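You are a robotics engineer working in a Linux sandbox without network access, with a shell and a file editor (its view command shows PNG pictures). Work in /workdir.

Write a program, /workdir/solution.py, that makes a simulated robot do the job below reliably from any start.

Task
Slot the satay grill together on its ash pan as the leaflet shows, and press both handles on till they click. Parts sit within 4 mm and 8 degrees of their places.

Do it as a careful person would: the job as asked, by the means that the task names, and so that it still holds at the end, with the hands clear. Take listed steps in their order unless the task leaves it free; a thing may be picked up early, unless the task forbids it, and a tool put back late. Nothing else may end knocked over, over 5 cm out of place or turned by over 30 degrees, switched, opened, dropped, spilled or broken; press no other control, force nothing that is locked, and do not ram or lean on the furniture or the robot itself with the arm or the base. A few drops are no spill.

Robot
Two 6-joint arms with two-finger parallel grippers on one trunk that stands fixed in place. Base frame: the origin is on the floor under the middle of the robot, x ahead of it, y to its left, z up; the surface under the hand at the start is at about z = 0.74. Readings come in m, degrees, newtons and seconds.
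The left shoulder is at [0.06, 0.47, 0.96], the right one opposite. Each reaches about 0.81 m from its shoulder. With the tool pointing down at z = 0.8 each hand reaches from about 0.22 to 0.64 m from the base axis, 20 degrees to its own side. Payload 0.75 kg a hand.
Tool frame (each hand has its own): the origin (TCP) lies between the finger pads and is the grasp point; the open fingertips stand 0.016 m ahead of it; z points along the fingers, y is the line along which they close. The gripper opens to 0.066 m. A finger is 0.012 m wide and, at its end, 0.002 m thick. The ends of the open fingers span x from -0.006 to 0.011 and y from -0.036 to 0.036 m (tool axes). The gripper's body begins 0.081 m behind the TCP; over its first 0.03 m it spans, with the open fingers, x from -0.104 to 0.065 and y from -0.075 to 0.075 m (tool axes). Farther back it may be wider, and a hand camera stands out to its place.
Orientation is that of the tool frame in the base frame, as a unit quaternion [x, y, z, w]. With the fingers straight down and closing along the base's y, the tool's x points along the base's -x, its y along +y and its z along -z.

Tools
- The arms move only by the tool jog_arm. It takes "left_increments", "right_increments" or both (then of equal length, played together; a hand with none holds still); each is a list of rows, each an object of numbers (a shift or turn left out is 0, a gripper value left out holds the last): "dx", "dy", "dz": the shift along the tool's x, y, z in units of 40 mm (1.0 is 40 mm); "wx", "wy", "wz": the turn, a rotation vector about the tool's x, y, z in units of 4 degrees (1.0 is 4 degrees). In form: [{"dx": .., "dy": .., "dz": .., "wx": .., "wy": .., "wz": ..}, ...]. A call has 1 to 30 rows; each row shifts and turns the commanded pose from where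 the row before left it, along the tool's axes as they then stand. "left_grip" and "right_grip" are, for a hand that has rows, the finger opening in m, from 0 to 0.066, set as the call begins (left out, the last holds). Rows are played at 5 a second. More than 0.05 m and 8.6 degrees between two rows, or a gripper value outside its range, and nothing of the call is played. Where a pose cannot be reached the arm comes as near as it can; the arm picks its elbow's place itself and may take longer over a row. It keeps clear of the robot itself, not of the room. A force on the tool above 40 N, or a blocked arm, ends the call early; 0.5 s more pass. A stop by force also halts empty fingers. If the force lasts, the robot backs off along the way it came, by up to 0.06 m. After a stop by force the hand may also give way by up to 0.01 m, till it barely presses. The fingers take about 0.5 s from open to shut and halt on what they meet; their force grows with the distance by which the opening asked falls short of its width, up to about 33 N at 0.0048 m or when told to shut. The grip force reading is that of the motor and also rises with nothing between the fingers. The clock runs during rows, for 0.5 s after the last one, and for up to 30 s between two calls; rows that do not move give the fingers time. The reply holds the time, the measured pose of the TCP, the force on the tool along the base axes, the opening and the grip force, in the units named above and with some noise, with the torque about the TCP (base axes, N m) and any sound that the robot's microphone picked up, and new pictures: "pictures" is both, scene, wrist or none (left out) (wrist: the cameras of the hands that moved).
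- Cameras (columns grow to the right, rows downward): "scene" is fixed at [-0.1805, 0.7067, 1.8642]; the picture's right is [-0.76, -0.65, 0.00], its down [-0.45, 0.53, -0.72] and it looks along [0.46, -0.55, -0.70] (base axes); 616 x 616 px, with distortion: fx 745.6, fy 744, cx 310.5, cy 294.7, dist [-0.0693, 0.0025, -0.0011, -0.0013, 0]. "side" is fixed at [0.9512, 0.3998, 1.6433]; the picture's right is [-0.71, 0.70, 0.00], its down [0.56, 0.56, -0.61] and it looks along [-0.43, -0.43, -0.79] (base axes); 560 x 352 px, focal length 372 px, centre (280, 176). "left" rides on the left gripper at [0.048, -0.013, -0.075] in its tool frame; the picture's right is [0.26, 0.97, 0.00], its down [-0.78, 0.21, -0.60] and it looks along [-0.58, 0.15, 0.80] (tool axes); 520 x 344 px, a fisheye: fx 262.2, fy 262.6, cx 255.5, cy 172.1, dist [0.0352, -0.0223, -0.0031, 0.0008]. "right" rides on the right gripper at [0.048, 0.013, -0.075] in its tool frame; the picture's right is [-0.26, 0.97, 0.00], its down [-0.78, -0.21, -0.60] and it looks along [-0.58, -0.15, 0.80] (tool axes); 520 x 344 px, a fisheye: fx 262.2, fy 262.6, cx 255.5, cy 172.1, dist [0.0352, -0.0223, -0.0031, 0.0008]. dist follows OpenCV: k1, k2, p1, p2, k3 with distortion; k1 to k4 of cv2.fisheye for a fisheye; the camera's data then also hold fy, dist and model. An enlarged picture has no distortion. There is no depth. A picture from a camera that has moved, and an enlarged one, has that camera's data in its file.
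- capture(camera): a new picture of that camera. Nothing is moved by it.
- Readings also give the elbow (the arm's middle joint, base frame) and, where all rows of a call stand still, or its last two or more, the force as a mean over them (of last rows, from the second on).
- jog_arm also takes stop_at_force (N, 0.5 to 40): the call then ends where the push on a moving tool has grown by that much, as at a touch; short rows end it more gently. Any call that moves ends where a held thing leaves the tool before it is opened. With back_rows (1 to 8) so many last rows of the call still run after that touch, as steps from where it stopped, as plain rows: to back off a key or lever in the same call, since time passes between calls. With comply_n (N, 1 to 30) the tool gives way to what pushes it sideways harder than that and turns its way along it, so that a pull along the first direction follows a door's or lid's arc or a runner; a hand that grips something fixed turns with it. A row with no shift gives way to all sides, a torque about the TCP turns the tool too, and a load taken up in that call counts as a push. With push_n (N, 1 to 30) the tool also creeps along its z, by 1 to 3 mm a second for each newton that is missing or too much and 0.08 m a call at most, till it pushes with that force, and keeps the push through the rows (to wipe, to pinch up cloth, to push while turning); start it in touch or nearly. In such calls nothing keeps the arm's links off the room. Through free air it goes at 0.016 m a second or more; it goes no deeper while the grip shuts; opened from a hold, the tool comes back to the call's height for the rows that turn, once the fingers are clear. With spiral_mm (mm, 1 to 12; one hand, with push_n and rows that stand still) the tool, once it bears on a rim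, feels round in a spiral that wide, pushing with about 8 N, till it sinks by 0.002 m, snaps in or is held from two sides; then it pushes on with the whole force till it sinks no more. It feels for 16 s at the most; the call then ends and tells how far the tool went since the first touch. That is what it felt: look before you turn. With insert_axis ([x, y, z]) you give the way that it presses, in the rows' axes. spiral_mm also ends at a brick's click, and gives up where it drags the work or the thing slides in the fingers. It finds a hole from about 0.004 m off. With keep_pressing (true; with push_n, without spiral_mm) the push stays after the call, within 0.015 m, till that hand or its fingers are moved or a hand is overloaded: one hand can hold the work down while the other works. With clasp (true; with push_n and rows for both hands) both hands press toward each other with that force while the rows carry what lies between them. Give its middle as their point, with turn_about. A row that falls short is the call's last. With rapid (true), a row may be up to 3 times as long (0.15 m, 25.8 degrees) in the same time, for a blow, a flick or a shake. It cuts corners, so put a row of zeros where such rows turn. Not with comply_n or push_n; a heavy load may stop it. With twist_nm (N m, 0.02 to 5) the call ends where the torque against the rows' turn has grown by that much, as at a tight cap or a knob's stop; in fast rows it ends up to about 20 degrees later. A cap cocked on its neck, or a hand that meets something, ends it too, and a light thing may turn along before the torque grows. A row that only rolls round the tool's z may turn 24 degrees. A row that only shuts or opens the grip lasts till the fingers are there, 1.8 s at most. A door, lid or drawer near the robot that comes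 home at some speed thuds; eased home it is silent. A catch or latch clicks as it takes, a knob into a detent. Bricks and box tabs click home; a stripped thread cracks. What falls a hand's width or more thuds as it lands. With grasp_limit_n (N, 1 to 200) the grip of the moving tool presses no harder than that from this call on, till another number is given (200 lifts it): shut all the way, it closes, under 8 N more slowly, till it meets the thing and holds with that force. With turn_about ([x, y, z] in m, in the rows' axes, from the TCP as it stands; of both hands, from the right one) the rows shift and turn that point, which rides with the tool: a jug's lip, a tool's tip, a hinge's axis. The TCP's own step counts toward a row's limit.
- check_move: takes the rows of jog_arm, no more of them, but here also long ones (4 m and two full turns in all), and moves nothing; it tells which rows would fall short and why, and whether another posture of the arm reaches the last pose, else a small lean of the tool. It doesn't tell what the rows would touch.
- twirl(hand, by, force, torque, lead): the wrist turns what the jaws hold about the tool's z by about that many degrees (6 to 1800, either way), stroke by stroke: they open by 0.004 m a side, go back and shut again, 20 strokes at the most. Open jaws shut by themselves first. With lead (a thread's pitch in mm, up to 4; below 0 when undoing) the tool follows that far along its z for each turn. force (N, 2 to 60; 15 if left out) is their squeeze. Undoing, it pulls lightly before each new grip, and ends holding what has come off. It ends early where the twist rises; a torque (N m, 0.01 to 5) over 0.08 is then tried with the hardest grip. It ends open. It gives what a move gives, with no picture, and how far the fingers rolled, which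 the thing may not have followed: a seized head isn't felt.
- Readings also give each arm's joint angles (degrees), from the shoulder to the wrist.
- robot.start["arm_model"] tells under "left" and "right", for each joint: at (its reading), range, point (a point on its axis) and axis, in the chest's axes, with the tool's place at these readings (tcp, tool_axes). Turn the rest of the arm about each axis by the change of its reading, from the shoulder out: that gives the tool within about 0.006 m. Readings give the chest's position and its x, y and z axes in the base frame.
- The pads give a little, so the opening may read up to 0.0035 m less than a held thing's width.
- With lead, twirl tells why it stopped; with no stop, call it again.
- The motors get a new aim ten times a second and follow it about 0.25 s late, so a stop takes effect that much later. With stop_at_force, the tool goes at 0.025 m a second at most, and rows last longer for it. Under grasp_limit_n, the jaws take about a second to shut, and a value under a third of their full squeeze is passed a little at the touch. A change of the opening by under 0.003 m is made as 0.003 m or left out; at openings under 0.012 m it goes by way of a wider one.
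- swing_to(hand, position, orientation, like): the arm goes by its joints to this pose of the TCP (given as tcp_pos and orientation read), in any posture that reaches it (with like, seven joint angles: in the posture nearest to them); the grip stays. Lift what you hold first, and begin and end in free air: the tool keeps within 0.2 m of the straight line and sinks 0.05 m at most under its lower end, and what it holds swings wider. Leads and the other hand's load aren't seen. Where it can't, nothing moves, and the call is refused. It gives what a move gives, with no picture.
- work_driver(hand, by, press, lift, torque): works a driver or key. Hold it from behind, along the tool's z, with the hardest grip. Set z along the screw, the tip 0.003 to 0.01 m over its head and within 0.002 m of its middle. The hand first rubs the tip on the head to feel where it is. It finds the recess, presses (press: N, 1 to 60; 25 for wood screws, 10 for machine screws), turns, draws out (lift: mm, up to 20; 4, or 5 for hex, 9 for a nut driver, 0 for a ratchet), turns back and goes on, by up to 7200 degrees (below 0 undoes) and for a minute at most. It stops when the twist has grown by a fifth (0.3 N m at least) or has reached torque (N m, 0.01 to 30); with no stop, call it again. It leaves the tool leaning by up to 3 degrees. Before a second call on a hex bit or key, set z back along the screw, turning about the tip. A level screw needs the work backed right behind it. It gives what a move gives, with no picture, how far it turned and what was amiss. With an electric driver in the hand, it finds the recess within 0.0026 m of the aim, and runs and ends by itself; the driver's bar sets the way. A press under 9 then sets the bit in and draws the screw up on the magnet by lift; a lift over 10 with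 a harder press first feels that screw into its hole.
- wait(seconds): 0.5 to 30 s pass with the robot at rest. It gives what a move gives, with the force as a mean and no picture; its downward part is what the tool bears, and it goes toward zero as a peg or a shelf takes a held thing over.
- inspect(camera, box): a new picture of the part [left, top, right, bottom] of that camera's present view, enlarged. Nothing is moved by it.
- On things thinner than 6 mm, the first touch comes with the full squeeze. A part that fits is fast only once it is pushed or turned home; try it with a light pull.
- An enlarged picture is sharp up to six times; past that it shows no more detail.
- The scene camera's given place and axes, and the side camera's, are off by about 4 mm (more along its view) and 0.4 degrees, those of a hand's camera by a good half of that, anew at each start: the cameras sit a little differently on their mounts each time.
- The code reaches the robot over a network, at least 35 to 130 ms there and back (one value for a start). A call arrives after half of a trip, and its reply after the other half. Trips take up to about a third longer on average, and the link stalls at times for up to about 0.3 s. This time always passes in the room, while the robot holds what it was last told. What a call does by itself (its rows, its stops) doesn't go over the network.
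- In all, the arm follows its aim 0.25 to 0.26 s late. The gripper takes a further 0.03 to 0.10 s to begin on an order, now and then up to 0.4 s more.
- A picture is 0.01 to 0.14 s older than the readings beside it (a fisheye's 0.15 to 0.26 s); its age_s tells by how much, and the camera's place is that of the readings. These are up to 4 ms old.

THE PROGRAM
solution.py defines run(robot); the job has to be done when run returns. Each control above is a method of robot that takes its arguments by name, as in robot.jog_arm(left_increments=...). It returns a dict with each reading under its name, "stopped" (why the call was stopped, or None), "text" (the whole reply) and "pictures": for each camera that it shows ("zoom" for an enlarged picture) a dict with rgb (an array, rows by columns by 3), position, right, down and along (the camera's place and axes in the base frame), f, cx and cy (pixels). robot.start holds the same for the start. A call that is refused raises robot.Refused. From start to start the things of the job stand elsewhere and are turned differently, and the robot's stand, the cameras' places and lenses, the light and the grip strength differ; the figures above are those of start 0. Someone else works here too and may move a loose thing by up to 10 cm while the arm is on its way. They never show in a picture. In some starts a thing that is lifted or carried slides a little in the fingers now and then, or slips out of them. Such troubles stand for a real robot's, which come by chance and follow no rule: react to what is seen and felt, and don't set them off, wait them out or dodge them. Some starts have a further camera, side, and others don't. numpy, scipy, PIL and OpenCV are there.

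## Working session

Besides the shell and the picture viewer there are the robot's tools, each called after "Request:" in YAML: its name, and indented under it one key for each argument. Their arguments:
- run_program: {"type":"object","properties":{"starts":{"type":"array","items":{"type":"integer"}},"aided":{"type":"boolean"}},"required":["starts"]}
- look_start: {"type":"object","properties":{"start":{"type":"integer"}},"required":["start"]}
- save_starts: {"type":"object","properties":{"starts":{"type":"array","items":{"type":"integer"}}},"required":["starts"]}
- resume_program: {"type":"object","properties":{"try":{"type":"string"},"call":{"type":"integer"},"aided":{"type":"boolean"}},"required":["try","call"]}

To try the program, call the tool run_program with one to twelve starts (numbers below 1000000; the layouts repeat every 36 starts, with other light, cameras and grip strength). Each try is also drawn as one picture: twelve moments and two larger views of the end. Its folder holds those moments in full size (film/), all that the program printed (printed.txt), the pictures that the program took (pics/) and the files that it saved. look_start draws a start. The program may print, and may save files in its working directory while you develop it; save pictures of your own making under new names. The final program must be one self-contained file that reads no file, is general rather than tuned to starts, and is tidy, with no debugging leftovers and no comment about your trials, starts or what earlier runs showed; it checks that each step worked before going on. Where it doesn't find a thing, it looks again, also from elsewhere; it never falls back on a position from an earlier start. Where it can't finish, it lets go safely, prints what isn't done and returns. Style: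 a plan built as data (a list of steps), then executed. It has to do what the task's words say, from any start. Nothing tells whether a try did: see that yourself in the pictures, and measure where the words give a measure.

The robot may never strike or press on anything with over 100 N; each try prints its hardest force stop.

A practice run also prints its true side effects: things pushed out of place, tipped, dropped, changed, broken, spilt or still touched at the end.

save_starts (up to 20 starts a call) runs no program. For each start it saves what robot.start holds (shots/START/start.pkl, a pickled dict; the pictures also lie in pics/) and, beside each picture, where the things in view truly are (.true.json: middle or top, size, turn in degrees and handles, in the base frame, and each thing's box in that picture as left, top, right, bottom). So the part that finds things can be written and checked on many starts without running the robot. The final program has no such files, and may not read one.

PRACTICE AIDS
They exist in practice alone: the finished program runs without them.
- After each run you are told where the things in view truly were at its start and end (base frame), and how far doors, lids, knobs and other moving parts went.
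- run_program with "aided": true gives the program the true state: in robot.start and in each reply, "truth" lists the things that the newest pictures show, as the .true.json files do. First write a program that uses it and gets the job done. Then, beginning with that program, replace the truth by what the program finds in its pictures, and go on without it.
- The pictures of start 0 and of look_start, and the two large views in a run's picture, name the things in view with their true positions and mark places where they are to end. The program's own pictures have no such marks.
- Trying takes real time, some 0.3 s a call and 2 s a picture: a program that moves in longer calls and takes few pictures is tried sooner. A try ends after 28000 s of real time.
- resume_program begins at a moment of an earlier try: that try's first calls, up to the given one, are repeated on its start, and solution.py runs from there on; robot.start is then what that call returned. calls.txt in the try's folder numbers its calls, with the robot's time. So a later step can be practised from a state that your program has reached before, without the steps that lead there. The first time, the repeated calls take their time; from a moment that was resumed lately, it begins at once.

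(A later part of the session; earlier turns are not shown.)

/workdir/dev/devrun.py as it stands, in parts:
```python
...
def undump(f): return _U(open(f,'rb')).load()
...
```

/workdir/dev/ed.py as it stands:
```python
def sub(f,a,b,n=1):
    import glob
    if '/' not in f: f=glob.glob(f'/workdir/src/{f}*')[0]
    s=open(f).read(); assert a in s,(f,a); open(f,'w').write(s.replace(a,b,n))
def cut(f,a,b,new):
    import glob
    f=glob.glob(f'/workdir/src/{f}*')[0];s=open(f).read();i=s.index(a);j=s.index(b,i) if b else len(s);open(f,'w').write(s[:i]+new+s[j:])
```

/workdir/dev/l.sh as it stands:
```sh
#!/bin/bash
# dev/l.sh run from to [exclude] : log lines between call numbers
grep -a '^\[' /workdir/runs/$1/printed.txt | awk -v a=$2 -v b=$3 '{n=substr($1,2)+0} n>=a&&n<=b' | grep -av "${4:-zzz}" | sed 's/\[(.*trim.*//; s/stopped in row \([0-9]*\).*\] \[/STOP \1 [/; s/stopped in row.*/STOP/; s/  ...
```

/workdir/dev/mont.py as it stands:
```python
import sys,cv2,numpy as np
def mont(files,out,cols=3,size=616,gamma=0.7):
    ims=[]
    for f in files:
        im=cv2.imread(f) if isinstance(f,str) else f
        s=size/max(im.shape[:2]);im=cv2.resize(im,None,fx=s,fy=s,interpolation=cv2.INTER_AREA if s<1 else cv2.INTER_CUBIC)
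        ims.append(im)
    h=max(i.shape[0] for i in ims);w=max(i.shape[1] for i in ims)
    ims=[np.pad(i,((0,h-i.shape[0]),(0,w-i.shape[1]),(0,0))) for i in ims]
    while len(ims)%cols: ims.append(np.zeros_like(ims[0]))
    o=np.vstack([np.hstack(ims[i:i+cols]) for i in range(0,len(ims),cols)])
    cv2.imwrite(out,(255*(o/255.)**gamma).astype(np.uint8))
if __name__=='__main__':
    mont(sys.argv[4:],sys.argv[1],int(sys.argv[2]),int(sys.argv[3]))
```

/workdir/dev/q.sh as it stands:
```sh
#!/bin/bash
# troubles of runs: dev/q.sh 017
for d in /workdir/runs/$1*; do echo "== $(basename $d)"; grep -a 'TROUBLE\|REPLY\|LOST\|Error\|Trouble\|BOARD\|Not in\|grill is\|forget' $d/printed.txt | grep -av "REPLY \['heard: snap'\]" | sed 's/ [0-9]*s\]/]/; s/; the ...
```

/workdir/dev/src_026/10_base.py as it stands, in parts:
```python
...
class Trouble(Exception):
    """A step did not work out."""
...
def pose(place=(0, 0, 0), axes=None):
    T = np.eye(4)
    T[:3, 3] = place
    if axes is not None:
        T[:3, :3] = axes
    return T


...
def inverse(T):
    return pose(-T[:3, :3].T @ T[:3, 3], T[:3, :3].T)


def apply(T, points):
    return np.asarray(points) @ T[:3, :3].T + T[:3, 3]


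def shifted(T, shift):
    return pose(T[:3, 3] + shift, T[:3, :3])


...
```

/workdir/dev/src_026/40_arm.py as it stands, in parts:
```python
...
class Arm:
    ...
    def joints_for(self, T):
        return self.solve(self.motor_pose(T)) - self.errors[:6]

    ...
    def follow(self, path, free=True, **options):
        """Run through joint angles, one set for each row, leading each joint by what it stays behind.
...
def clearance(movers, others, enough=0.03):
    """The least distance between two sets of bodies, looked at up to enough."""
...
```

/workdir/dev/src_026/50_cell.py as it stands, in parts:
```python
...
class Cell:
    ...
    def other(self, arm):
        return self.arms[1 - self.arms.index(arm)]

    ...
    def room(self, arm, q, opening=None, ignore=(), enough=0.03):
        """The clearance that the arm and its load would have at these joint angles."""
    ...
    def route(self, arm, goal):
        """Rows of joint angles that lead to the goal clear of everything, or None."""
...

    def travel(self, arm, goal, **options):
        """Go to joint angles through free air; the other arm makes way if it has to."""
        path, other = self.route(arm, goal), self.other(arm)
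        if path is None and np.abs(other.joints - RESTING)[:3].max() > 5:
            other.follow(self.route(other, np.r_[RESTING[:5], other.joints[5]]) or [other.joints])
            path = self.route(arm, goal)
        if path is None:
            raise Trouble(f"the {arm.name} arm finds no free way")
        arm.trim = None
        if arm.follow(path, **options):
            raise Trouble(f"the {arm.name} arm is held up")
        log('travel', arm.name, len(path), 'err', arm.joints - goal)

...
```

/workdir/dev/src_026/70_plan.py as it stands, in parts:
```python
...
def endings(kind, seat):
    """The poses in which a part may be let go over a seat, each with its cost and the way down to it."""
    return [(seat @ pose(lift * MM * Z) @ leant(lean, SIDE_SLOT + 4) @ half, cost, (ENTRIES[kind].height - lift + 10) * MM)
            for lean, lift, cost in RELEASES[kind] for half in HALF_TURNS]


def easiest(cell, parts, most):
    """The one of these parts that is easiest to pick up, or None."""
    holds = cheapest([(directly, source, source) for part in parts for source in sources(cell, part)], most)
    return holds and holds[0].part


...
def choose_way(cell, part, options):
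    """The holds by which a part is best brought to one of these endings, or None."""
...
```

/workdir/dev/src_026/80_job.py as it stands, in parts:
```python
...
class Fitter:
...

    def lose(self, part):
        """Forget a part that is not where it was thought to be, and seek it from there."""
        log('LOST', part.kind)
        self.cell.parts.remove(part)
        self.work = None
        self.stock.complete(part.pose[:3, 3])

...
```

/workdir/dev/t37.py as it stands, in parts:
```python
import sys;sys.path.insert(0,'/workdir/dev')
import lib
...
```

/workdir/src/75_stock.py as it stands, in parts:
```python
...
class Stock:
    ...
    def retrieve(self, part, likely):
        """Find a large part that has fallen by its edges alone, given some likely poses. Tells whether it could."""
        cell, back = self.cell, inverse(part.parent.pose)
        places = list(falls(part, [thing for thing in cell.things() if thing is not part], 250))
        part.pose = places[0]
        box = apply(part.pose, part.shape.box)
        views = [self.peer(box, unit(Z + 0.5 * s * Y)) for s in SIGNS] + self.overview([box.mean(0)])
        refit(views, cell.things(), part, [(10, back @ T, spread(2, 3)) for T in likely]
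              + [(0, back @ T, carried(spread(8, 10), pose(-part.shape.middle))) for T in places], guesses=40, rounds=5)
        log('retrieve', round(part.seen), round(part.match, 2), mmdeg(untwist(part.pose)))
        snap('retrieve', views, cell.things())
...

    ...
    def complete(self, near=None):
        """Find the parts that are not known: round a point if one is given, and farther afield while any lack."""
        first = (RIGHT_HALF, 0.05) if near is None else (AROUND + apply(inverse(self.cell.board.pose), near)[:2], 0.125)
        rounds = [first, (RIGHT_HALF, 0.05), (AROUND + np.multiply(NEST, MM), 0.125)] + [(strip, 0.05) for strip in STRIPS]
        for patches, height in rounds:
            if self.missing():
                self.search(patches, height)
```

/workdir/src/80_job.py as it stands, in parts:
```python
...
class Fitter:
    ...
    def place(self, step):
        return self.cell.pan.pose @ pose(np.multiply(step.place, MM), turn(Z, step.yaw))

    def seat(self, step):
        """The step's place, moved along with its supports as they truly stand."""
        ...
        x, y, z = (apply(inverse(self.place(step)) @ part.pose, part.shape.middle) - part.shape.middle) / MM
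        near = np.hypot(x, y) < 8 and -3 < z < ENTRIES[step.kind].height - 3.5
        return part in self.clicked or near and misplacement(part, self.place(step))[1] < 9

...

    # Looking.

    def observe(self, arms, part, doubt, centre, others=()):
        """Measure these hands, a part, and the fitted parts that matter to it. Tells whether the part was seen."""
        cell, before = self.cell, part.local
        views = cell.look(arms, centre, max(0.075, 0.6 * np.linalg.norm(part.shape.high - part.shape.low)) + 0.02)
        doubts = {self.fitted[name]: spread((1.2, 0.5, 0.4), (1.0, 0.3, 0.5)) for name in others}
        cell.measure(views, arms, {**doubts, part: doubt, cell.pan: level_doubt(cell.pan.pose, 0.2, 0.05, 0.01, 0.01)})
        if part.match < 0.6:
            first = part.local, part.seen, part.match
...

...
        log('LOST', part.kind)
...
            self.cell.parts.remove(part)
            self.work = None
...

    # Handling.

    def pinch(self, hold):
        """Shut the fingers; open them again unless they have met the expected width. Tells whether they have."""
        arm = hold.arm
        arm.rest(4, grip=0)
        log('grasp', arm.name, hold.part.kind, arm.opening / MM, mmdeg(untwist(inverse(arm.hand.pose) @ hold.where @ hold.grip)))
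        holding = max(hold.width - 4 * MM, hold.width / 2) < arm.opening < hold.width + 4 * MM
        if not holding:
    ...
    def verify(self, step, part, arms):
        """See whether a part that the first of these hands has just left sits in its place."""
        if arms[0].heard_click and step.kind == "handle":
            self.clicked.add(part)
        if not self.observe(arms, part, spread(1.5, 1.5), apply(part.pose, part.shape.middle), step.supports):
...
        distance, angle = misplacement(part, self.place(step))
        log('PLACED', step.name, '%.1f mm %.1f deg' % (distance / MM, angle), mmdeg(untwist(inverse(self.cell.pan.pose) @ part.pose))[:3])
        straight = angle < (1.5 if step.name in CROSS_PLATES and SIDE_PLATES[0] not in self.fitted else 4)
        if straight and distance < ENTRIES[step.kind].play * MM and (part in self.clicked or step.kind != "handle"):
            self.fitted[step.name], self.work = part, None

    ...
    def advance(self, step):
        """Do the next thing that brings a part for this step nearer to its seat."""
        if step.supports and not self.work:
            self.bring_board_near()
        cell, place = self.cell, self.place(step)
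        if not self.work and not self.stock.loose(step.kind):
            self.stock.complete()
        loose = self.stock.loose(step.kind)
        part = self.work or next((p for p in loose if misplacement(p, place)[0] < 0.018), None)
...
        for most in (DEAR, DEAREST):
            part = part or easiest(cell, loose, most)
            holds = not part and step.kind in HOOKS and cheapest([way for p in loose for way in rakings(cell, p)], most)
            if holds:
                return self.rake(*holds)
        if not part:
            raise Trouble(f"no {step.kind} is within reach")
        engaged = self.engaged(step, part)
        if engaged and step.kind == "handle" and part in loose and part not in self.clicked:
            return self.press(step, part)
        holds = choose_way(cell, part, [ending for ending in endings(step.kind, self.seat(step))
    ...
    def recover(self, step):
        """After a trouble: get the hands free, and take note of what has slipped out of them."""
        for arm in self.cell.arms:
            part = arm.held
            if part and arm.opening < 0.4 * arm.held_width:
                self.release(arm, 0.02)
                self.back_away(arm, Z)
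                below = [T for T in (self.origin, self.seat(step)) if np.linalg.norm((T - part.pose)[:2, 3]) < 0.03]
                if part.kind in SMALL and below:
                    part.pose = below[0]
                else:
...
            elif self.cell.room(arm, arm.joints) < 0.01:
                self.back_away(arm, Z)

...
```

```bash
cd /workdir && cat > /tmp/e.py <<'E'
import sys;sys.path.insert(0,'/workdir/dev')
from ed import *
sub('75','return part.match > 0.52','return part.match > (0.5 if any(gap(T, part.pose)[0] < 0.01 for T in likely) else 0.63)')
cut('80','    def lose(self, part):','    # Handling.','''    def lose(self, part, likely=None):
        """Seek a part that is not where it was thought to be. One that was let fall comes with its likely poses."""
        log('LOST', part.kind)
        last_place = part.pose[:3, 3]
        if likely is None or part.kind in SMALL or not self.stock.retrieve(part, likely):
            self.cell.parts.remove(part)
            self.work = None
            self.stock.complete(last_place)

''')
sub('80','''                elif part.kind in SMALL or not self.stock.retrieve(part, below):
                    self.lose(part)
''','''                else:
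                    self.lose(part, below)
''')
sub('80','''apply(part.pose, part.shape.middle), step.supports):
            return self.lose(part)
''','''apply(part.pose, part.shape.middle), step.supports):
            return self.lose(part, [shifted(self.place(step), h * MM * Z) for h in np.arange(0, ENTRIES[step.kind].height, 6)])
''')
sub('80','''        for most in (DEAR, DEAREST):
            part = part or easiest(cell, loose, most)
''','''        part = part or easiest(cell, [p for p in loose if self.on_the_grill(p)], DEAREST)
        for most in (DEAR, DEAREST):
            part = part or easiest(cell, loose, most)
''')
sub('80','''    # Looking.
''','''    def on_the_grill(self, part):
        x, y, _ = apply(inverse(self.cell.pan.pose) @ part.pose, part.shape.middle)
        return abs(x) < PAN.high[0] and abs(y) < PAN.high[1]

    # Looking.
''')
E
python3 /tmp/e.py; dev/l.sh 026_start74 655 680 'aim' 170 | head -40;  dev/l.sh 026_start50 222 262 'aim\|travel' 110 | head -40
```

```text
[655] travel right 38 err [-0.06 -0.13 0.11 0.36 -0.05 -0.56]
[659] see handle 46 0.93 [ 0.02 0.81 0.16 0.43 0.01 -0.46] 
[660] glide right 1 miss 1.44 mm 0.24 deg 
[662] glide right 1 miss 1.79 mm 0.24 deg 
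[663] grasp right handle 21.3 [-1.91 -0.08 -1.29 0.13 -0.25 -0.19]
[664] way by_the_board 3.8 r#143 c0.4 lean18 at(-3,23) w22/50 s537 n14 | l#143 c0.5 lean24 at(-7,24) w22/50 s540 n59 | l#0 c0.4 lean24 at(-7,24) w22/50 s559 n8
[666] travel right 34 err [-0.05 -0.17 0.02 0.14 0.28 -0.01]
[670] see handle 42 0.92 [ 0.35 0.51 -0.08 0.79 -0.35 -0.07] 
[671] down 8 [-0.07 2.27 8.55 0.33 -0.21 0.14] [-9.4, -14.8, 2.6]
[672] down -2 [-0.21 1.73 0.08 0.25 -0.2 0.07] [-2.6, -2.8, 6.0]
[674] way directly 0.9 l#0 c0.5 lean24 at(-7,24) w22/50 s540 n2 | l#0 c0.4 lean24 at(-7,24) w22/50 s559 n3
[675] TROUBLE the left arm finds no free way
[675] way directly 0.9 l#0 c0.5 lean24 at(-7,24) w22/50 s540 n2 | l#0 c0.4 lean24 at(-7,24) w22/50 s559 n3
[676] TROUBLE the left arm finds no free way
[676] way directly 1.0 l#0 c0.6 lean24 at(-7,24) w22/50 s535 n1 | l#0 c0.4 lean24 at(-7,24) w22/50 s554 n2
[677] TROUBLE the left arm finds no free way
[677] LOST handle
[678] travel right 7 err [-0.04 0.33 -0.25 0.14 0.07 0.25]
[229] see side plate 124 0.8 [ 0.25 -0.43 -0.12 -0.04 0.04 -0.16] 
[229] PLACED far side plate 0.6 mm 0.2 deg [47.39 0.41 21.88]
[229] STEP near side plate t 333.5
[229] way directly 2.4 l#2 c0.8 lean30 at(27,56) w3/31 s559 n12 | l#0 c1.6 lean30 at(27,56) w3/31 s553 n14
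[235] see side plate 92 0.95 [ 0.02 -0.05 -0.15 0.01 -0.01 -0.04] 
[236] glide left 1 miss 1.30 mm 0.40 deg 
[238] glide left 1 miss 1.26 mm 0.54 deg 
[239] grasp left side plate 2.8 [-0.27 0.25 0.52 -0.54 -0.03 0.21]
[240] way directly 1.1 l#0 c1.1 lean30 at(27,56) w3/31 s554 n1
[250] see side plate 81 0.85 [ 8.66 0.1 -5.3 0.14 -9.52 -0.07] 
[250] TROUBLE the side plate has slid in the fingers
[251] way directly 2.9 l#0 c2.9 lean39 at(29,58) w3/31 s534 n1
[257] see side plate 77 0.85 [ 2.27 0.18 -1.9 -0.11 -2.75 0.01] 
[258] line [ 0.09 -0.79 2.63 -0.08 0.02 0.14]
[259] down 53 [ 1.04 0.29 52.82 0.27 -0.22 0.25] [-4.9, 4.2, 0.1]
[260] down 40 [ 0.47 0.12 41.15 0.09 -0.1 -0.1 ] [4.1, -2.7, 1.9]
[261] down 28 [-0.12 0.2 28.56 0.09 -0.03 -0.01] [3.0, -2.5, 0.6]
[262] down 14 [-0.72 0.32 15.62 0.04 0.16 -0.15] [3.5, -3.3, 0.3]
```

```bash
cd /workdir && cat > dev/t38.py <<'E'
import sys;sys.path.insert(0,'/workdir/dev')
import lib
from lib import *
f=undump('/workdir/runs/026_start74/state_674.pkl');c=f.cell;L,R=c.arms
for a in c.arms: print(a.name,a.joints.round(),a.hand.pose[:3,3],c.room(a,a.joints),c.room(a,np.r_[RESTING[:5],a.joints[5]]),c.route(a,np.r_[RESTING[:5],a.joints[5]]) is not None)
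print(clearance(L.gripper+L.links,R.gripper+R.links))
E
python3 dev/t38.py
```

```text
left [ 34.  31.  85.  77.  52. -17.] [0.45 0.02 0.97] 0.02509048352313646 0.03 True
right [ 59.  48.  64. -17.  66. -99.] [ 0.39 -0.02  0.81] 0.019741043415312944 0.03 False
0.02509048352313646
```

```bash
cd /workdir && cat >> dev/t38.py <<'E'
h=choose_way(c,f.work,endings('handle',f.seat(STEPS['left handle'])))[0]
g=L.joints_for(shifted(h.where@h.grip,0.045*Z));print(c.room(L,g))
E
python3 dev/t38.py | tail -1
```

```text
-0.03133171785429262
```

```bash
cd /workdir && cat > /tmp/e.py <<'E'
import sys;sys.path.insert(0,'/workdir/dev')
from ed import *
cut('50','    def travel(self, arm, goal','''        if path is None:
            raise Trouble(f"the {arm.name} arm finds no''','''    def make_way(self, arm):
        """Bring an arm to rest if it has a free way there. Tells whether it has moved."""
        path = np.abs(arm.joints - RESTING)[:3].max() > 5 and self.route(arm, np.r_[RESTING[:5], arm.joints[5]])
        if path:
            arm.trim = None
            arm.follow(path)
        return bool(path)

    def travel(self, arm, goal, **options):
        """Go to joint angles through free air; the arms make way for each other if they have to."""
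        path = self.route(arm, goal)
        for mover in (self.other(arm), arm, self.other(arm)):
            if path is None and self.make_way(mover):
                path = self.route(arm, goal)
''')
E
python3 /tmp/e.py; rm -rf dev/src_027; cp -r src dev/src_027; python3 -c "
import sys;sys.path.insert(0,'dev');import lib"; dev/l.sh 026_start88 355 382 'aim\|travel' 110 | head -24; dev/l.sh 026_start50 600 655 'aim\|travel' 130 | head -24
```

```text
[359] see grate 111 0.79 [-0.42 -0.09 -0.14 -0.07 0.09 0.24] 
[360] line [ 0.69 -1.01 -2.74 -0.08 -0.4 0.01]
[361] down 78 [ 3.33 -0.29 83.69 -0.43 -0.11 0.34] [2.4, 1.6, 4.3]
[362] down 78 [ 7.43 -2.06 70.26 -1.06 -1.13 0.42] [-12.3, -8.7, -0.6]
[363] down 69 [ 6.75 -2. 64.77 -0.89 -0.98 0.3 ] [-12.0, -11.1, 0.0]
[364] down 66 [ 0.92 -0.51 61.42 0.1 -0.39 -0.07] [7.9, 3.5, 1.1]
[365] down 55 [ 1.3 -2.01 49.78 -0.32 -0.47 -0.13] [-16.1, -14.3, -0.6]
[370] see grate 62 0.76 [-5.17 0.07 1.35 0.16 7.49 -0.3 ] 
[378] see grate 102 0.77 [ 14.14 -0.6 0.37 -0.54 -18.85 0.59] 
[378] TROUBLE the grate has slid in the fingers
[379] way directly 8.5 r#7 c8.5 lean56 at(13,48) w4/25 s559 n4
[602] see handle 30 0.7 [-1.6 0.2 -1.08 -0.48 0.1 -0.16] 
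[603] glide right 1 miss 2.26 mm 0.22 deg 
[606] glide right 2 miss 0.22 mm 0.14 deg 
[608] LOST handle
[626] hunt handle 0.84 [160] 78 0.95 [ 578.2 -418.83 762.02]
[626] slot -1.0 True [0. 0. 0. 0.01 0.01 0. ]
[626] slot -0.0 False []
[626] slot 0.0 False []
[626] slot 1.0 True []
[626] way by_the_board 3.9 r#0 c0.3 lean6 at(2,23) w22/50 s520 n14 | r#142 c0.3 lean6 at(2,23) w22/50 s551 n220 | l#142 c0.4 lean1
[631] see handle 28 0.97 [ 0.7 -0.13 -0.05 0.05 0.02 -0.04] 
[632] glide right 1 miss 0.51 mm 0.29 deg 
[634] glide right 1 miss 0.90 mm 0.27 deg 
[635] grasp right handle 21.2 [-0.09 -0.89 -0.62 0.23 -0.12 -0.08]
[636] way by_the_board 3.6 r#142 c0.3 lean6 at(2,22) w22/50 s550 n13 | l#142 c0.4 lean18 at(5,24) w22/50 s544 n62 | l#1 c0.4 lean1
[641] see handle 46 0.84 [ 0.19 -0.03 0.64 0.07 -0.01 -0.13] 
[642] down 8 [-0.95 0.72 7.63 -0.03 0.05 -0.09] [-1.9, -1.5, 2.6]
[643] down -2 [-0.73 -0.85 -0.14 0.26 -0.22 -0.13] [-11.6, -17.0, 4.2]
[645] way directly 0.8 l#0 c0.4 lean18 at(5,24) w22/50 s544 n3 | l#1 c0.4 lean18 at(5,24) w22/50 s561 n5
[651] see handle 48 0.0 [-0.2 -0.06 -0.01 0. 0. 0.08] 
[651] LOST handle
```

Request:
run_program:
  starts: [78,114,111,112,94,73,77,79,81,85]

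```text
start 78: the program ran to its end; ended at 1314 s after 806 calls; force stops 0; side effects: none; picture: runs/027_start78/film.png
truly, at the start (base frame, m): end plate middle [0.49, 0.18, 0.802], turned -90.0 degrees; end plate middle [0.49, 0.32, 0.802], turned -90.0 degrees; dividing plate middle [0.49, 0.25, 0.781], turned -90.0 degrees; side plate middle [0.672, 0.265, 0.784], turned -90.0 degrees; side plate middle [0.612, 0.265, 0.784], turned -90.0 degrees; charcoal grate middle [0.648, -0.24, 0.773], turned -90.0 degrees; charcoal grate middle [0.721, -0.434, 0.769], turned -119.0 degrees; grill bar middle [0.528, -0.258, 0.754], turned -95.0 degrees; grill bar middle [0.494, -0.231, 0.754], turned -90.0 degrees; grill bar middle [0.381, -0.257, 0.744], turned -8.0 degrees; grill bar middle [0.494, -0.307, 0.754], turned -90.0 degrees; grill bar middle [0.494, -0.345, 0.754], turned -90.0 degrees; wooden handle middle [0.524, -0.468, 0.759], turned -147.0 degrees; wooden handle middle [0.603, -0.368, 0.762], turned 164.0 degrees; grill kitting board middle [0.56, -0.025, 0.753], turned -90.0 degrees; ash pan middle [0.575, -0.025, 0.76], turned -90.0 degrees
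truly, at the end (base frame, m): end plate middle [0.532, 0.073, 0.808], turned -86.0 degrees; end plate middle [0.547, -0.126, 0.808], turned -86.0 degrees; dividing plate middle [0.539, -0.026, 0.787], turned 94.0 degrees; side plate middle [0.492, -0.03, 0.806], turned -86.0 degrees; side plate middle [0.587, -0.022, 0.806], turned -86.0 degrees; charcoal grate middle [0.543, -0.076, 0.779], turned -86.0 degrees; charcoal grate middle [0.536, 0.023, 0.779], turned -86.0 degrees; grill bar middle [0.533, 0.046, 0.839], turned -85.0 degrees; grill bar middle [0.542, -0.062, 0.839], turned -85.0 degrees; grill bar middle [0.545, -0.097, 0.839], turned -82.0 degrees; grill bar middle [0.536, 0.009, 0.839], turned -86.0 degrees; grill bar middle [0.54, -0.026, 0.839], turned 94.0 degrees; wooden handle middle [0.532, 0.073, 0.856], turned -86.0 degrees; wooden handle middle [0.547, -0.126, 0.856], turned 94.0 degrees

start 114: the program ran to its end; ended at 1190 s after 760 calls; force stops 0; side effects: none; picture: runs/027_start114/film.png
truly, at the start (base frame, m): end plate middle [0.49, 0.18, 0.802], turned -90.0 degrees; end plate middle [0.49, 0.32, 0.802], turned -90.0 degrees; dividing plate middle [0.49, 0.25, 0.781], turned -90.0 degrees; side plate middle [0.672, 0.265, 0.784], turned -90.0 degrees; side plate middle [0.612, 0.265, 0.784], turned -90.0 degrees; charcoal grate middle [0.648, -0.24, 0.773], turned -90.0 degrees; charcoal grate middle [0.721, -0.434, 0.769], turned -119.0 degrees; grill bar middle [0.528, -0.258, 0.754], turned -95.0 degrees; grill bar middle [0.494, -0.231, 0.754], turned -90.0 degrees; grill bar middle [0.381, -0.257, 0.744], turned -8.0 degrees; grill bar middle [0.494, -0.307, 0.754], turned -90.0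 degrees; grill bar middle [0.494, -0.345, 0.754], turned -90.0 degrees; wooden handle middle [0.524, -0.468, 0.759], turned -147.0 degrees; wooden handle middle [0.603, -0.368, 0.762], turned 164.0 degrees; grill kitting board middle [0.56, -0.025, 0.753], turned -90.0 degrees; ash pan middle [0.575, -0.025, 0.76], turned -90.0 degrees
truly, at the end (base frame, m): end plate middle [0.532, 0.073, 0.808], turned -86.0 degrees; end plate middle [0.548, -0.127, 0.808], turned -86.0 degrees; dividing plate middle [0.54, -0.027, 0.787], turned 94.0 degrees; side plate middle [0.493, -0.031, 0.806], turned -85.0 degrees; side plate middle [0.587, -0.024, 0.806], turned -85.0 degrees; charcoal grate middle [0.545, -0.077, 0.779], turned -86.0 degrees; charcoal grate middle [0.536, 0.023, 0.779], turned -85.0 degrees; grill bar middle [0.535, 0.044, 0.839], turned -86.0 degrees; grill bar middle [0.543, -0.063, 0.839], turned -86.0 degrees; grill bar middle [0.547, -0.099, 0.839], turned -2.0 degrees; grill bar middle [0.541, -0.027, 0.839], turned 94.0 degrees; grill bar middle [0.538, 0.008, 0.839], turned -85.0 degrees; wooden handle middle [0.532, 0.073, 0.856], turned -86.0 degrees; wooden handle middle [0.548, -0.127, 0.856], turned 94.0 degrees

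start 111: the program ran to its end; ended at 1127 s after 724 calls; force stops 0; side effects: none; picture: runs/027_start111/film.png
truly, at the start (base frame, m): end plate middle [0.49, 0.18, 0.802], turned -90.0 degrees; end plate middle [0.49, 0.32, 0.802], turned -90.0 degrees; dividing plate middle [0.49, 0.25, 0.781], turned -90.0 degrees; side plate middle [0.672, 0.265, 0.784], turned -90.0 degrees; side plate middle [0.612, 0.265, 0.784], turned -90.0 degrees; charcoal grate middle [0.614, -0.24, 0.773], turned -114.0 degrees; charcoal grate middle [0.686, -0.397, 0.773], turned -73.0 degrees; grill bar middle [0.456, -0.19, 0.754], turned 36.0 degrees; grill bar middle [0.719, -0.201, 0.754], turned -3.0 degrees; grill bar middle [0.476, -0.28, 0.754], turned -88.0 degrees; grill bar middle [0.447, -0.305, 0.754], turned 89.0 degrees; grill bar middle [0.494, -0.345, 0.754], turned -90.0 degrees; wooden handle middle [0.56, -0.423, 0.762], turned 110.0 degrees; wooden handle middle [0.458, -0.469, 0.759], turned -30.0 degrees; grill kitting board middle [0.56, -0.025, 0.753], turned -90.0 degrees; ash pan middle [0.575, -0.025, 0.76], turned -90.0 degrees
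truly, at the end (base frame, m): end plate middle [0.529, 0.073, 0.808], turned -85.0 degrees; end plate middle [0.545, -0.127, 0.808], turned -85.0 degrees; dividing plate middle [0.537, -0.027, 0.787], turned 95.0 degrees; side plate middle [0.49, -0.031, 0.806], turned -85.0 degrees; side plate middle [0.584, -0.023, 0.806], turned -85.0 degrees; charcoal grate middle [0.54, -0.077, 0.779], turned -85.0 degrees; charcoal grate middle [0.531, 0.024, 0.779], turned -85.0 degrees; grill bar middle [0.536, 0.009, 0.839], turned 95.0 degrees; grill bar middle [0.544, -0.099, 0.839], turned -86.0 degrees; grill bar middle [0.532, 0.045, 0.839], turned -85.0 degrees; grill bar middle [0.54, -0.063, 0.839], turned -85.0 degrees; grill bar middle [0.537, -0.027, 0.839], turned 95.0 degrees; wooden handle middle [0.545, -0.127, 0.856], turned 95.0 degrees; wooden handle middle [0.529, 0.073, 0.856], turned 95.0 degrees

start 112: the program ran to its end; ended at 1323 s after 811 calls; force stops 0; side effects: none; picture: runs/027_start112/film.png
truly, at the start (base frame, m): end plate middle [0.49, 0.18, 0.802], turned -90.0 degrees; end plate middle [0.49, 0.32, 0.802], turned -90.0 degrees; dividing plate middle [0.49, 0.25, 0.781], turned -90.0 degrees; side plate middle [0.672, 0.265, 0.784], turned -90.0 degrees; side plate middle [0.612, 0.265, 0.784], turned -90.0 degrees; charcoal grate middle [0.679, -0.257, 0.773], turned -172.0 degrees; charcoal grate middle [0.648, -0.37, 0.773], turned -90.0 degrees; grill bar middle [0.627, -0.465, 0.751], turned -72.0 degrees; grill bar middle [0.436, -0.184, 0.754], turned 26.0 degrees; grill bar middle [0.494, -0.269, 0.754], turned -90.0 degrees; grill bar middle [0.494, -0.307, 0.754], turned -90.0 degrees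; grill bar middle [0.458, -0.347, 0.754], turned 104.0 degrees; wooden handle middle [0.517, -0.437, 0.762], turned -26.0 degrees; wooden handle middle [0.443, -0.468, 0.759], turned 179.0 degrees; grill kitting board middle [0.56, -0.025, 0.753], turned -90.0 degrees; ash pan middle [0.575, -0.025, 0.76], turned -90.0 degrees
truly, at the end (base frame, m): end plate middle [0.547, 0.075, 0.808], turned -87.0 degrees; end plate middle [0.557, -0.125, 0.808], turned -87.0 degrees; dividing plate middle [0.552, -0.025, 0.787], turned 93.0 degrees; side plate middle [0.505, -0.027, 0.806], turned -87.0 degrees; side plate middle [0.599, -0.022, 0.806], turned -87.0 degrees; charcoal grate middle [0.555, -0.074, 0.779], turned -87.0 degrees; charcoal grate middle [0.55, 0.025, 0.779], turned -87.0 degrees; grill bar middle [0.557, -0.096, 0.839], turned -87.0 degrees; grill bar middle [0.552, -0.024, 0.839], turned 93.0 degrees; grill bar middle [0.55, 0.011, 0.839], turned -87.0 degrees; grill bar middle [0.554, -0.061, 0.839], turned 93.0 degrees; grill bar middle [0.549, 0.048, 0.839], turned 93.0 degrees; wooden handle middle [0.557, -0.125, 0.856], turned -88.0 degrees; wooden handle middle [0.547, 0.075, 0.856], turned -86.0 degrees

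start 94: the program ran to its end; ended at 1157 s after 742 calls; force stops 0; side effects: none; picture: runs/027_start94/film.png
truly, at the start (base frame, m): end plate middle [0.49, 0.13, 0.802], turned -90.0 degrees; end plate middle [0.49, 0.27, 0.802], turned -90.0 degrees; dividing plate middle [0.49, 0.2, 0.781], turned -90.0 degrees; side plate middle [0.672, 0.215, 0.784], turned -90.0 degrees; side plate middle [0.612, 0.215, 0.784], turned -90.0 degrees; charcoal grate middle [0.648, -0.29, 0.773], turned -90.0 degrees; charcoal grate middle [0.669, -0.467, 0.773], turned -37.0 degrees; grill bar middle [0.494, -0.243, 0.754], turned -90.0 degrees; grill bar middle [0.425, -0.5, 0.754], turned -170.0 degrees; grill bar middle [0.507, -0.318, 0.754], turned 73.0 degrees; grill bar middle [0.519, -0.478, 0.754], turned -109.0 degrees; grill bar middle [0.494, -0.395, 0.754], turned -90.0 degrees; wooden handle middle [0.403, -0.284, 0.762], turned 8.0 degrees; wooden handle middle [0.616, -0.37, 0.762], turned 73.0 degrees; grill kitting board middle [0.56, -0.075, 0.753], turned -90.0 degrees; ash pan middle [0.575, -0.075, 0.76], turned -90.0 degrees
truly, at the end (base frame, m): end plate middle [0.528, 0.025, 0.808], turned -85.0 degrees; end plate middle [0.544, -0.174, 0.808], turned 95.0 degrees; dividing plate middle [0.536, -0.075, 0.787], turned 95.0 degrees; side plate middle [0.489, -0.078, 0.806], turned -85.0 degrees; side plate middle [0.583, -0.071, 0.806], turned -85.0 degrees; charcoal grate middle [0.53, -0.026, 0.779], turned 95.0 degrees; charcoal grate middle [0.542, -0.125, 0.779], turned 94.0 degrees; grill bar middle [0.543, -0.146, 0.839], turned -85.0 degrees; grill bar middle [0.535, -0.074, 0.839], turned -85.0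 degrees; grill bar middle [0.539, -0.11, 0.839], turned 95.0 degrees; grill bar middle [0.53, -0.003, 0.839], turned -86.0 degrees; grill bar middle [0.534, -0.038, 0.839], turned 94.0 degrees; wooden handle middle [0.544, -0.174, 0.856], turned -85.0 degrees; wooden handle middle [0.528, 0.025, 0.856], turned 95.0 degrees

start 73: the program ran to its end; ended at 1061 s after 704 calls; force stops 1, the hardest at 40 N; side effects: none; picture: runs/027_start73/film.png
truly, at the start (base frame, m): end plate middle [0.44, 0.18, 0.802], turned -90.0 degrees; end plate middle [0.44, 0.32, 0.802], turned -90.0 degrees; dividing plate middle [0.44, 0.25, 0.781], turned -90.0 degrees; side plate middle [0.622, 0.265, 0.784], turned -90.0 degrees; side plate middle [0.562, 0.265, 0.784], turned -90.0 degrees; charcoal grate middle [0.584, -0.23, 0.773], turned -70.0 degrees; charcoal grate middle [0.548, -0.408, 0.773], turned -2.0 degrees; grill bar middle [0.444, -0.193, 0.754], turned -90.0 degrees; grill bar middle [0.333, -0.402, 0.744], turned -179.0 degrees; grill bar middle [0.444, -0.269, 0.754], turned -90.0 degrees; grill bar middle [0.444, -0.307, 0.754], turned -90.0 degrees; grill bar middle [0.623, -0.392, 0.754], turned 6.0 degrees; wooden handle middle [0.334, -0.294, 0.759], turned 71.0 degrees; wooden handle middle [0.408, -0.433, 0.762], turned 175.0 degrees; ash pan middle [0.525, -0.025, 0.76], turned -90.0 degrees; grill kitting board middle [0.51, -0.025, 0.753], turned -90.0 degrees
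truly, at the end (base frame, m): end plate middle [0.525, 0.075, 0.808], turned 90.0 degrees; end plate middle [0.525, -0.125, 0.808], turned -90.0 degrees; dividing plate middle [0.525, -0.025, 0.787], turned -90.0 degrees; side plate middle [0.478, -0.025, 0.806], turned -90.0 degrees; side plate middle [0.572, -0.025, 0.806], turned -90.0 degrees; charcoal grate middle [0.524, 0.025, 0.779], turned -90.0 degrees; charcoal grate middle [0.524, -0.075, 0.779], turned -90.0 degrees; grill bar middle [0.525, 0.046, 0.839], turned 90.0 degrees; grill bar middle [0.525, -0.097, 0.839], turned -90.0 degrees; grill bar middle [0.526, -0.026, 0.839], turned 90.0 degrees; grill bar middle [0.524, 0.01, 0.839], turned -90.0 degrees; grill bar middle [0.525, -0.061, 0.839], turned -90.0 degrees; wooden handle middle [0.525, 0.075, 0.856], turned -90.0 degrees; wooden handle middle [0.525, -0.125, 0.856], turned 90.0 degrees

start 77: the program ran to its end; ended at 1116 s after 704 calls; force stops 0; side effects: none; picture: runs/027_start77/film.png
truly, at the start (base frame, m): end plate middle [0.44, 0.18, 0.802], turned -90.0 degrees; end plate middle [0.44, 0.32, 0.802], turned -90.0 degrees; dividing plate middle [0.44, 0.25, 0.781], turned -90.0 degrees; side plate middle [0.622, 0.265, 0.784], turned -90.0 degrees; side plate middle [0.562, 0.265, 0.784], turned -90.0 degrees; charcoal grate middle [0.598, -0.24, 0.773], turned -90.0 degrees; charcoal grate middle [0.569, -0.383, 0.773], turned -173.0 degrees; grill bar middle [0.444, -0.193, 0.754], turned -90.0 degrees; grill bar middle [0.444, -0.231, 0.754], turned -90.0 degrees; grill bar middle [0.444, -0.269, 0.754], turned -90.0 degrees; grill bar middle [0.394, -0.295, 0.754], turned -90.0 degrees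; grill bar middle [0.339, -0.186, 0.75], turned -15.0 degrees; wooden handle middle [0.425, -0.356, 0.762], turned 53.0 degrees; wooden handle middle [0.493, -0.487, 0.751], turned -125.0 degrees; ash pan middle [0.525, -0.025, 0.76], turned -90.0 degrees; grill kitting board middle [0.51, -0.025, 0.753], turned -90.0 degrees
truly, at the end (base frame, m): end plate middle [0.525, 0.075, 0.808], turned -90.0 degrees; end plate middle [0.526, -0.125, 0.808], turned -90.0 degrees; dividing plate middle [0.525, -0.025, 0.787], turned 90.0 degrees; side plate middle [0.478, -0.025, 0.806], turned -90.0 degrees; side plate middle [0.573, -0.025, 0.806], turned -90.0 degrees; charcoal grate middle [0.525, 0.024, 0.779], turned -90.0 degrees; charcoal grate middle [0.524, -0.076, 0.779], turned 90.0 degrees; grill bar middle [0.526, -0.097, 0.839], turned -90.0 degrees; grill bar middle [0.525, -0.025, 0.839], turned -90.0 degrees; grill bar middle [0.526, 0.011, 0.839], turned -90.0 degrees; grill bar middle [0.526, 0.047, 0.839], turned -90.0 degrees; grill bar middle [0.526, -0.061, 0.839], turned 90.0 degrees; wooden handle middle [0.526, -0.126, 0.856], turned -92.0 degrees; wooden handle middle [0.525, 0.075, 0.856], turned -91.0 degrees

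start 79: the program ran to its end; ended at 1033 s after 668 calls; force stops 0; side effects: none; picture: runs/027_start79/film.png
truly, at the start (base frame, m): end plate middle [0.39, 0.13, 0.802], turned -90.0 degrees; end plate middle [0.39, 0.27, 0.802], turned -90.0 degrees; dividing plate middle [0.39, 0.2, 0.781], turned -90.0 degrees; side plate middle [0.572, 0.215, 0.784], turned -90.0 degrees; side plate middle [0.512, 0.215, 0.784], turned -90.0 degrees; charcoal grate middle [0.536, -0.279, 0.773], turned -172.0 degrees; charcoal grate middle [0.589, -0.508, 0.769], turned -32.0 degrees; grill bar middle [0.325, -0.237, 0.754], turned -83.0 degrees; grill bar middle [0.394, -0.281, 0.754], turned -90.0 degrees; grill bar middle [0.384, -0.332, 0.754], turned 87.0 degrees; grill bar middle [0.394, -0.357, 0.754], turned -90.0 degrees; grill bar middle [0.394, -0.395, 0.754], turned -90.0 degrees; wooden handle middle [0.443, -0.51, 0.761], turned 178.0 degrees; wooden handle middle [0.34, -0.458, 0.762], turned 35.0 degrees; grill kitting board middle [0.46, -0.075, 0.753], turned -90.0 degrees; ash pan middle [0.475, -0.075, 0.76], turned -90.0 degrees
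truly, at the end (base frame, m): end plate middle [0.475, -0.175, 0.808], turned 90.0 degrees; end plate middle [0.475, 0.025, 0.808], turned -90.0 degrees; dividing plate middle [0.475, -0.075, 0.787], turned 90.0 degrees; side plate middle [0.428, -0.074, 0.806], turned -90.0 degrees; side plate middle [0.522, -0.075, 0.806], turned -90.0 degrees; charcoal grate middle [0.473, -0.126, 0.779], turned 90.0 degrees; charcoal grate middle [0.476, -0.025, 0.779], turned 89.0 degrees; grill bar middle [0.474, -0.039, 0.839], turned -90.0 degrees; grill bar middle [0.476, -0.002, 0.839], turned 90.0 degrees; grill bar middle [0.474, -0.111, 0.839], turned -90.0 degrees; grill bar middle [0.475, -0.146, 0.839], turned 90.0 degrees; grill bar middle [0.476, -0.074, 0.839], turned 90.0 degrees; wooden handle middle [0.475, 0.025, 0.856], turned -90.0 degrees; wooden handle middle [0.475, -0.175, 0.856], turned 90.0 degrees; green work t-shirt middle [0.643, 0.492, 0.784], its own corners (two of the hem, then the upper outer ends) [[0.737, 0.5, 0.743], [0.633, 0.474, 0.742], [0.724, 0.621, 0.752], [0.712, 0.433, 0.741]], the middle of its top edge [0.533, 0.524, 0.745], 12% lying open

start 81: the program ran to its end; ended at 1135 s after 717 calls; force stops 2, the hardest at 40 N; side effects: none; picture: runs/027_start81/film.png
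truly, at the start (base frame, m): end plate middle [0.44, 0.18, 0.802], turned -90.0 degrees; end plate middle [0.44, 0.32, 0.802], turned -90.0 degrees; dividing plate middle [0.44, 0.25, 0.781], turned -90.0 degrees; side plate middle [0.622, 0.265, 0.784], turned -90.0 degrees; side plate middle [0.562, 0.265, 0.784], turned -90.0 degrees; charcoal grate middle [0.588, -0.286, 0.773], turned 93.0 degrees; charcoal grate middle [0.637, -0.455, 0.769], turned 53.0 degrees; grill bar middle [0.444, -0.193, 0.754], turned -90.0 degrees; grill bar middle [0.435, -0.443, 0.754], turned -129.0 degrees; grill bar middle [0.333, -0.257, 0.744], turned -5.0 degrees; grill bar middle [0.344, -0.452, 0.744], turned -176.0 degrees; grill bar middle [0.439, -0.306, 0.754], turned 98.0 degrees; wooden handle middle [0.686, -0.29, 0.759], turned 64.0 degrees; wooden handle middle [0.58, -0.197, 0.762], turned 114.0 degrees; grill kitting board middle [0.51, -0.025, 0.753], turned -90.0 degrees; ash pan middle [0.525, -0.025, 0.76], turned -90.0 degrees
truly, at the end (base frame, m): end plate middle [0.526, -0.126, 0.808], turned 90.0 degrees; end plate middle [0.526, 0.075, 0.808], turned 90.0 degrees; dividing plate middle [0.525, -0.025, 0.787], turned 90.0 degrees; side plate middle [0.478, -0.025, 0.806], turned -90.0 degrees; side plate middle [0.572, -0.025, 0.806], turned -90.0 degrees; charcoal grate middle [0.524, -0.076, 0.779], turned 90.0 degrees; charcoal grate middle [0.525, 0.024, 0.779], turned 90.0 degrees; grill bar middle [0.526, 0.046, 0.839], turned 90.0 degrees; grill bar middle [0.526, -0.025, 0.839], turned -90.0 degrees; grill bar middle [0.526, -0.097, 0.839], turned -60.0 degrees; grill bar middle [0.524, -0.062, 0.839], turned 90.0 degrees; grill bar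 middle [0.525, 0.01, 0.839], turned 90.0 degrees; wooden handle middle [0.526, 0.075, 0.856], turned -90.0 degrees; wooden handle middle [0.526, -0.126, 0.856], turned 90.0 degrees

start 85: the program ran to its end; ended at 1991 s after 1154 calls; force stops 0; side effects: none; picture: runs/027_start85/film.png
truly, at the start (base frame, m): end plate middle [0.44, 0.18, 0.802], turned -90.0 degrees; end plate middle [0.44, 0.32, 0.802], turned -90.0 degrees; dividing plate middle [0.44, 0.25, 0.781], turned -90.0 degrees; side plate middle [0.622, 0.265, 0.784], turned -90.0 degrees; side plate middle [0.562, 0.265, 0.784], turned -90.0 degrees; charcoal grate middle [0.626, -0.262, 0.773], turned 18.0 degrees; charcoal grate middle [0.608, -0.422, 0.773], turned -78.0 degrees; grill bar middle [0.335, -0.447, 0.75], turned -18.0 degrees; grill bar middle [0.41, -0.357, 0.754], turned -92.0 degrees; grill bar middle [0.444, -0.269, 0.754], turned -90.0 degrees; grill bar middle [0.328, -0.257, 0.744], turned -175.0 degrees; grill bar middle [0.36, -0.146, 0.754], turned 74.0 degrees; wooden handle middle [0.485, -0.48, 0.751], turned -154.0 degrees; wooden handle middle [0.414, -0.41, 0.762], turned 0.0 degrees; grill kitting board middle [0.51, -0.025, 0.753], turned -90.0 degrees; ash pan middle [0.525, -0.025, 0.76], turned -90.0 degrees
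truly, at the end (base frame, m): end plate middle [0.525, -0.125, 0.808], turned 90.0 degrees; end plate middle [0.526, 0.075, 0.808], turned 90.0 degrees; dividing plate middle [0.526, -0.025, 0.787], turned -90.0 degrees; side plate middle [0.478, -0.025, 0.806], turned -90.0 degrees; side plate middle [0.573, -0.025, 0.806], turned -90.0 degrees; charcoal grate middle [0.524, 0.025, 0.779], turned 90.0 degrees; charcoal grate middle [0.525, -0.075, 0.779], turned -90.0 degrees; grill bar middle [0.527, 0.047, 0.839], turned -90.0 degrees; grill bar middle [0.526, -0.061, 0.839], turned 90.0 degrees; grill bar middle [0.526, 0.011, 0.839], turned -90.0 degrees; grill bar middle [0.525, -0.096, 0.839], turned -90.0 degrees; grill bar middle [0.526, -0.025, 0.839], turned 90.0 degrees; wooden handle middle [0.526, 0.076, 0.856], turned -91.0 degrees; wooden handle middle [0.525, -0.125, 0.856], turned -90.0 degrees; green work t-shirt middle [0.693, 0.542, 0.784], its own corners (two of the hem, then the upper outer ends) [[0.787, 0.55, 0.743], [0.683, 0.524, 0.742], [0.774, 0.671, 0.752], [0.762, 0.483, 0.741]], the middle of its top edge [0.583, 0.574, 0.745], 12% lying open
```

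```bash
cd /workdir && dev/q.sh 027 120
```

```text
== 027_start111
 1 [220] BOARD AT [-38.47 -3.07 -0. 0.01 0.01 4.8 ] [93, 145, 617, 632, 632]
 1 [540] LOST bar
 1 The grill is together and both handles have clicked.
== 027_start112
 1 [69] REPLY ['heard: thud', 'stopped in row 7 (left hand): the held thing left the tool
 1 [69] TROUBLE the end plate slipped out of the left hand
 1 [71] LOST end plate
 1 [263] BOARD AT [-23.24 -1.04 -0. 0. 0.01 2.79] [125, 549, 546, 550, 552]
 1 The grill is together and both handles have clicked.
== 027_start114
 1 [220] BOARD AT [-34.42 -3.05 -0. 0.01 -0. 4.34] [84, 104, 591, 593, 594]
 1 [343] LOST grate
 1 [557] LOST bar
 1 The grill is together and both handles have clicked.
== 027_start73
 1 [236] REPLY ['stopped in row 4 (left hand): the force on the tool passed its limit at 40 N 
 1 [293] TROUBLE the grate has slid in the fingers
 1 [492] LOST bar
 1 The grill is together and both handles have clicked.
== 027_start77
 1 [422] LOST bar
 1 The grill is together and both handles have clicked.
== 027_start78
 1 [249] BOARD AT [-35.31 -2.17 -0. 0.02 0. 4.39] [74, 76, 565, 568, 565]
 1 [382] LOST grate
 1 [608] LOST bar
 1 The grill is together and both handles have clicked.
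== 027_start79
 1 [532] LOST handle
 1 The grill is together and both handles have clicked.
== 027_start81
 1 [265] REPLY ['stopped in row 8 (left hand): the force on the tool passed its limit at 40 N 
 1 [266] REPLY ['stopped in row 7 (left hand): the force on the tool passed its limit at 40 N 
 1 [288] LOST grate
 1 [426] TROUBLE the bar has slid in the fingers
 1 The grill is together and both handles have clicked.
== 027_start85
 1 [301] TROUBLE the grate has slid in the fingers
 1 [697] TROUBLE the handle has slid in the fingers
 1 [759] TROUBLE the left handle does not go in
 1 [800] TROUBLE the handle has slid in the fingers
 1 [901] TROUBLE the handle has slid in the fingers
 1 [964] TROUBLE the left handle does not go in
 1 [1046] TROUBLE the handle has slid in the fingers
 1 [1056] LOST handle
 1 The grill is together and both handles have clicked.
== 027_start94
 1 [117] REPLY ['stopped in row 7 (left hand): the held thing left the tool
 1 [117] TROUBLE the end plate slipped out of the left hand
 1 [119] LOST end plate
 1 [247] BOARD AT [-38.77 -0.71 0. 0.01 0.01 4.73] [92, 97, 573, 585, 575]
 1 The grill is together and both handles have clicked.
```

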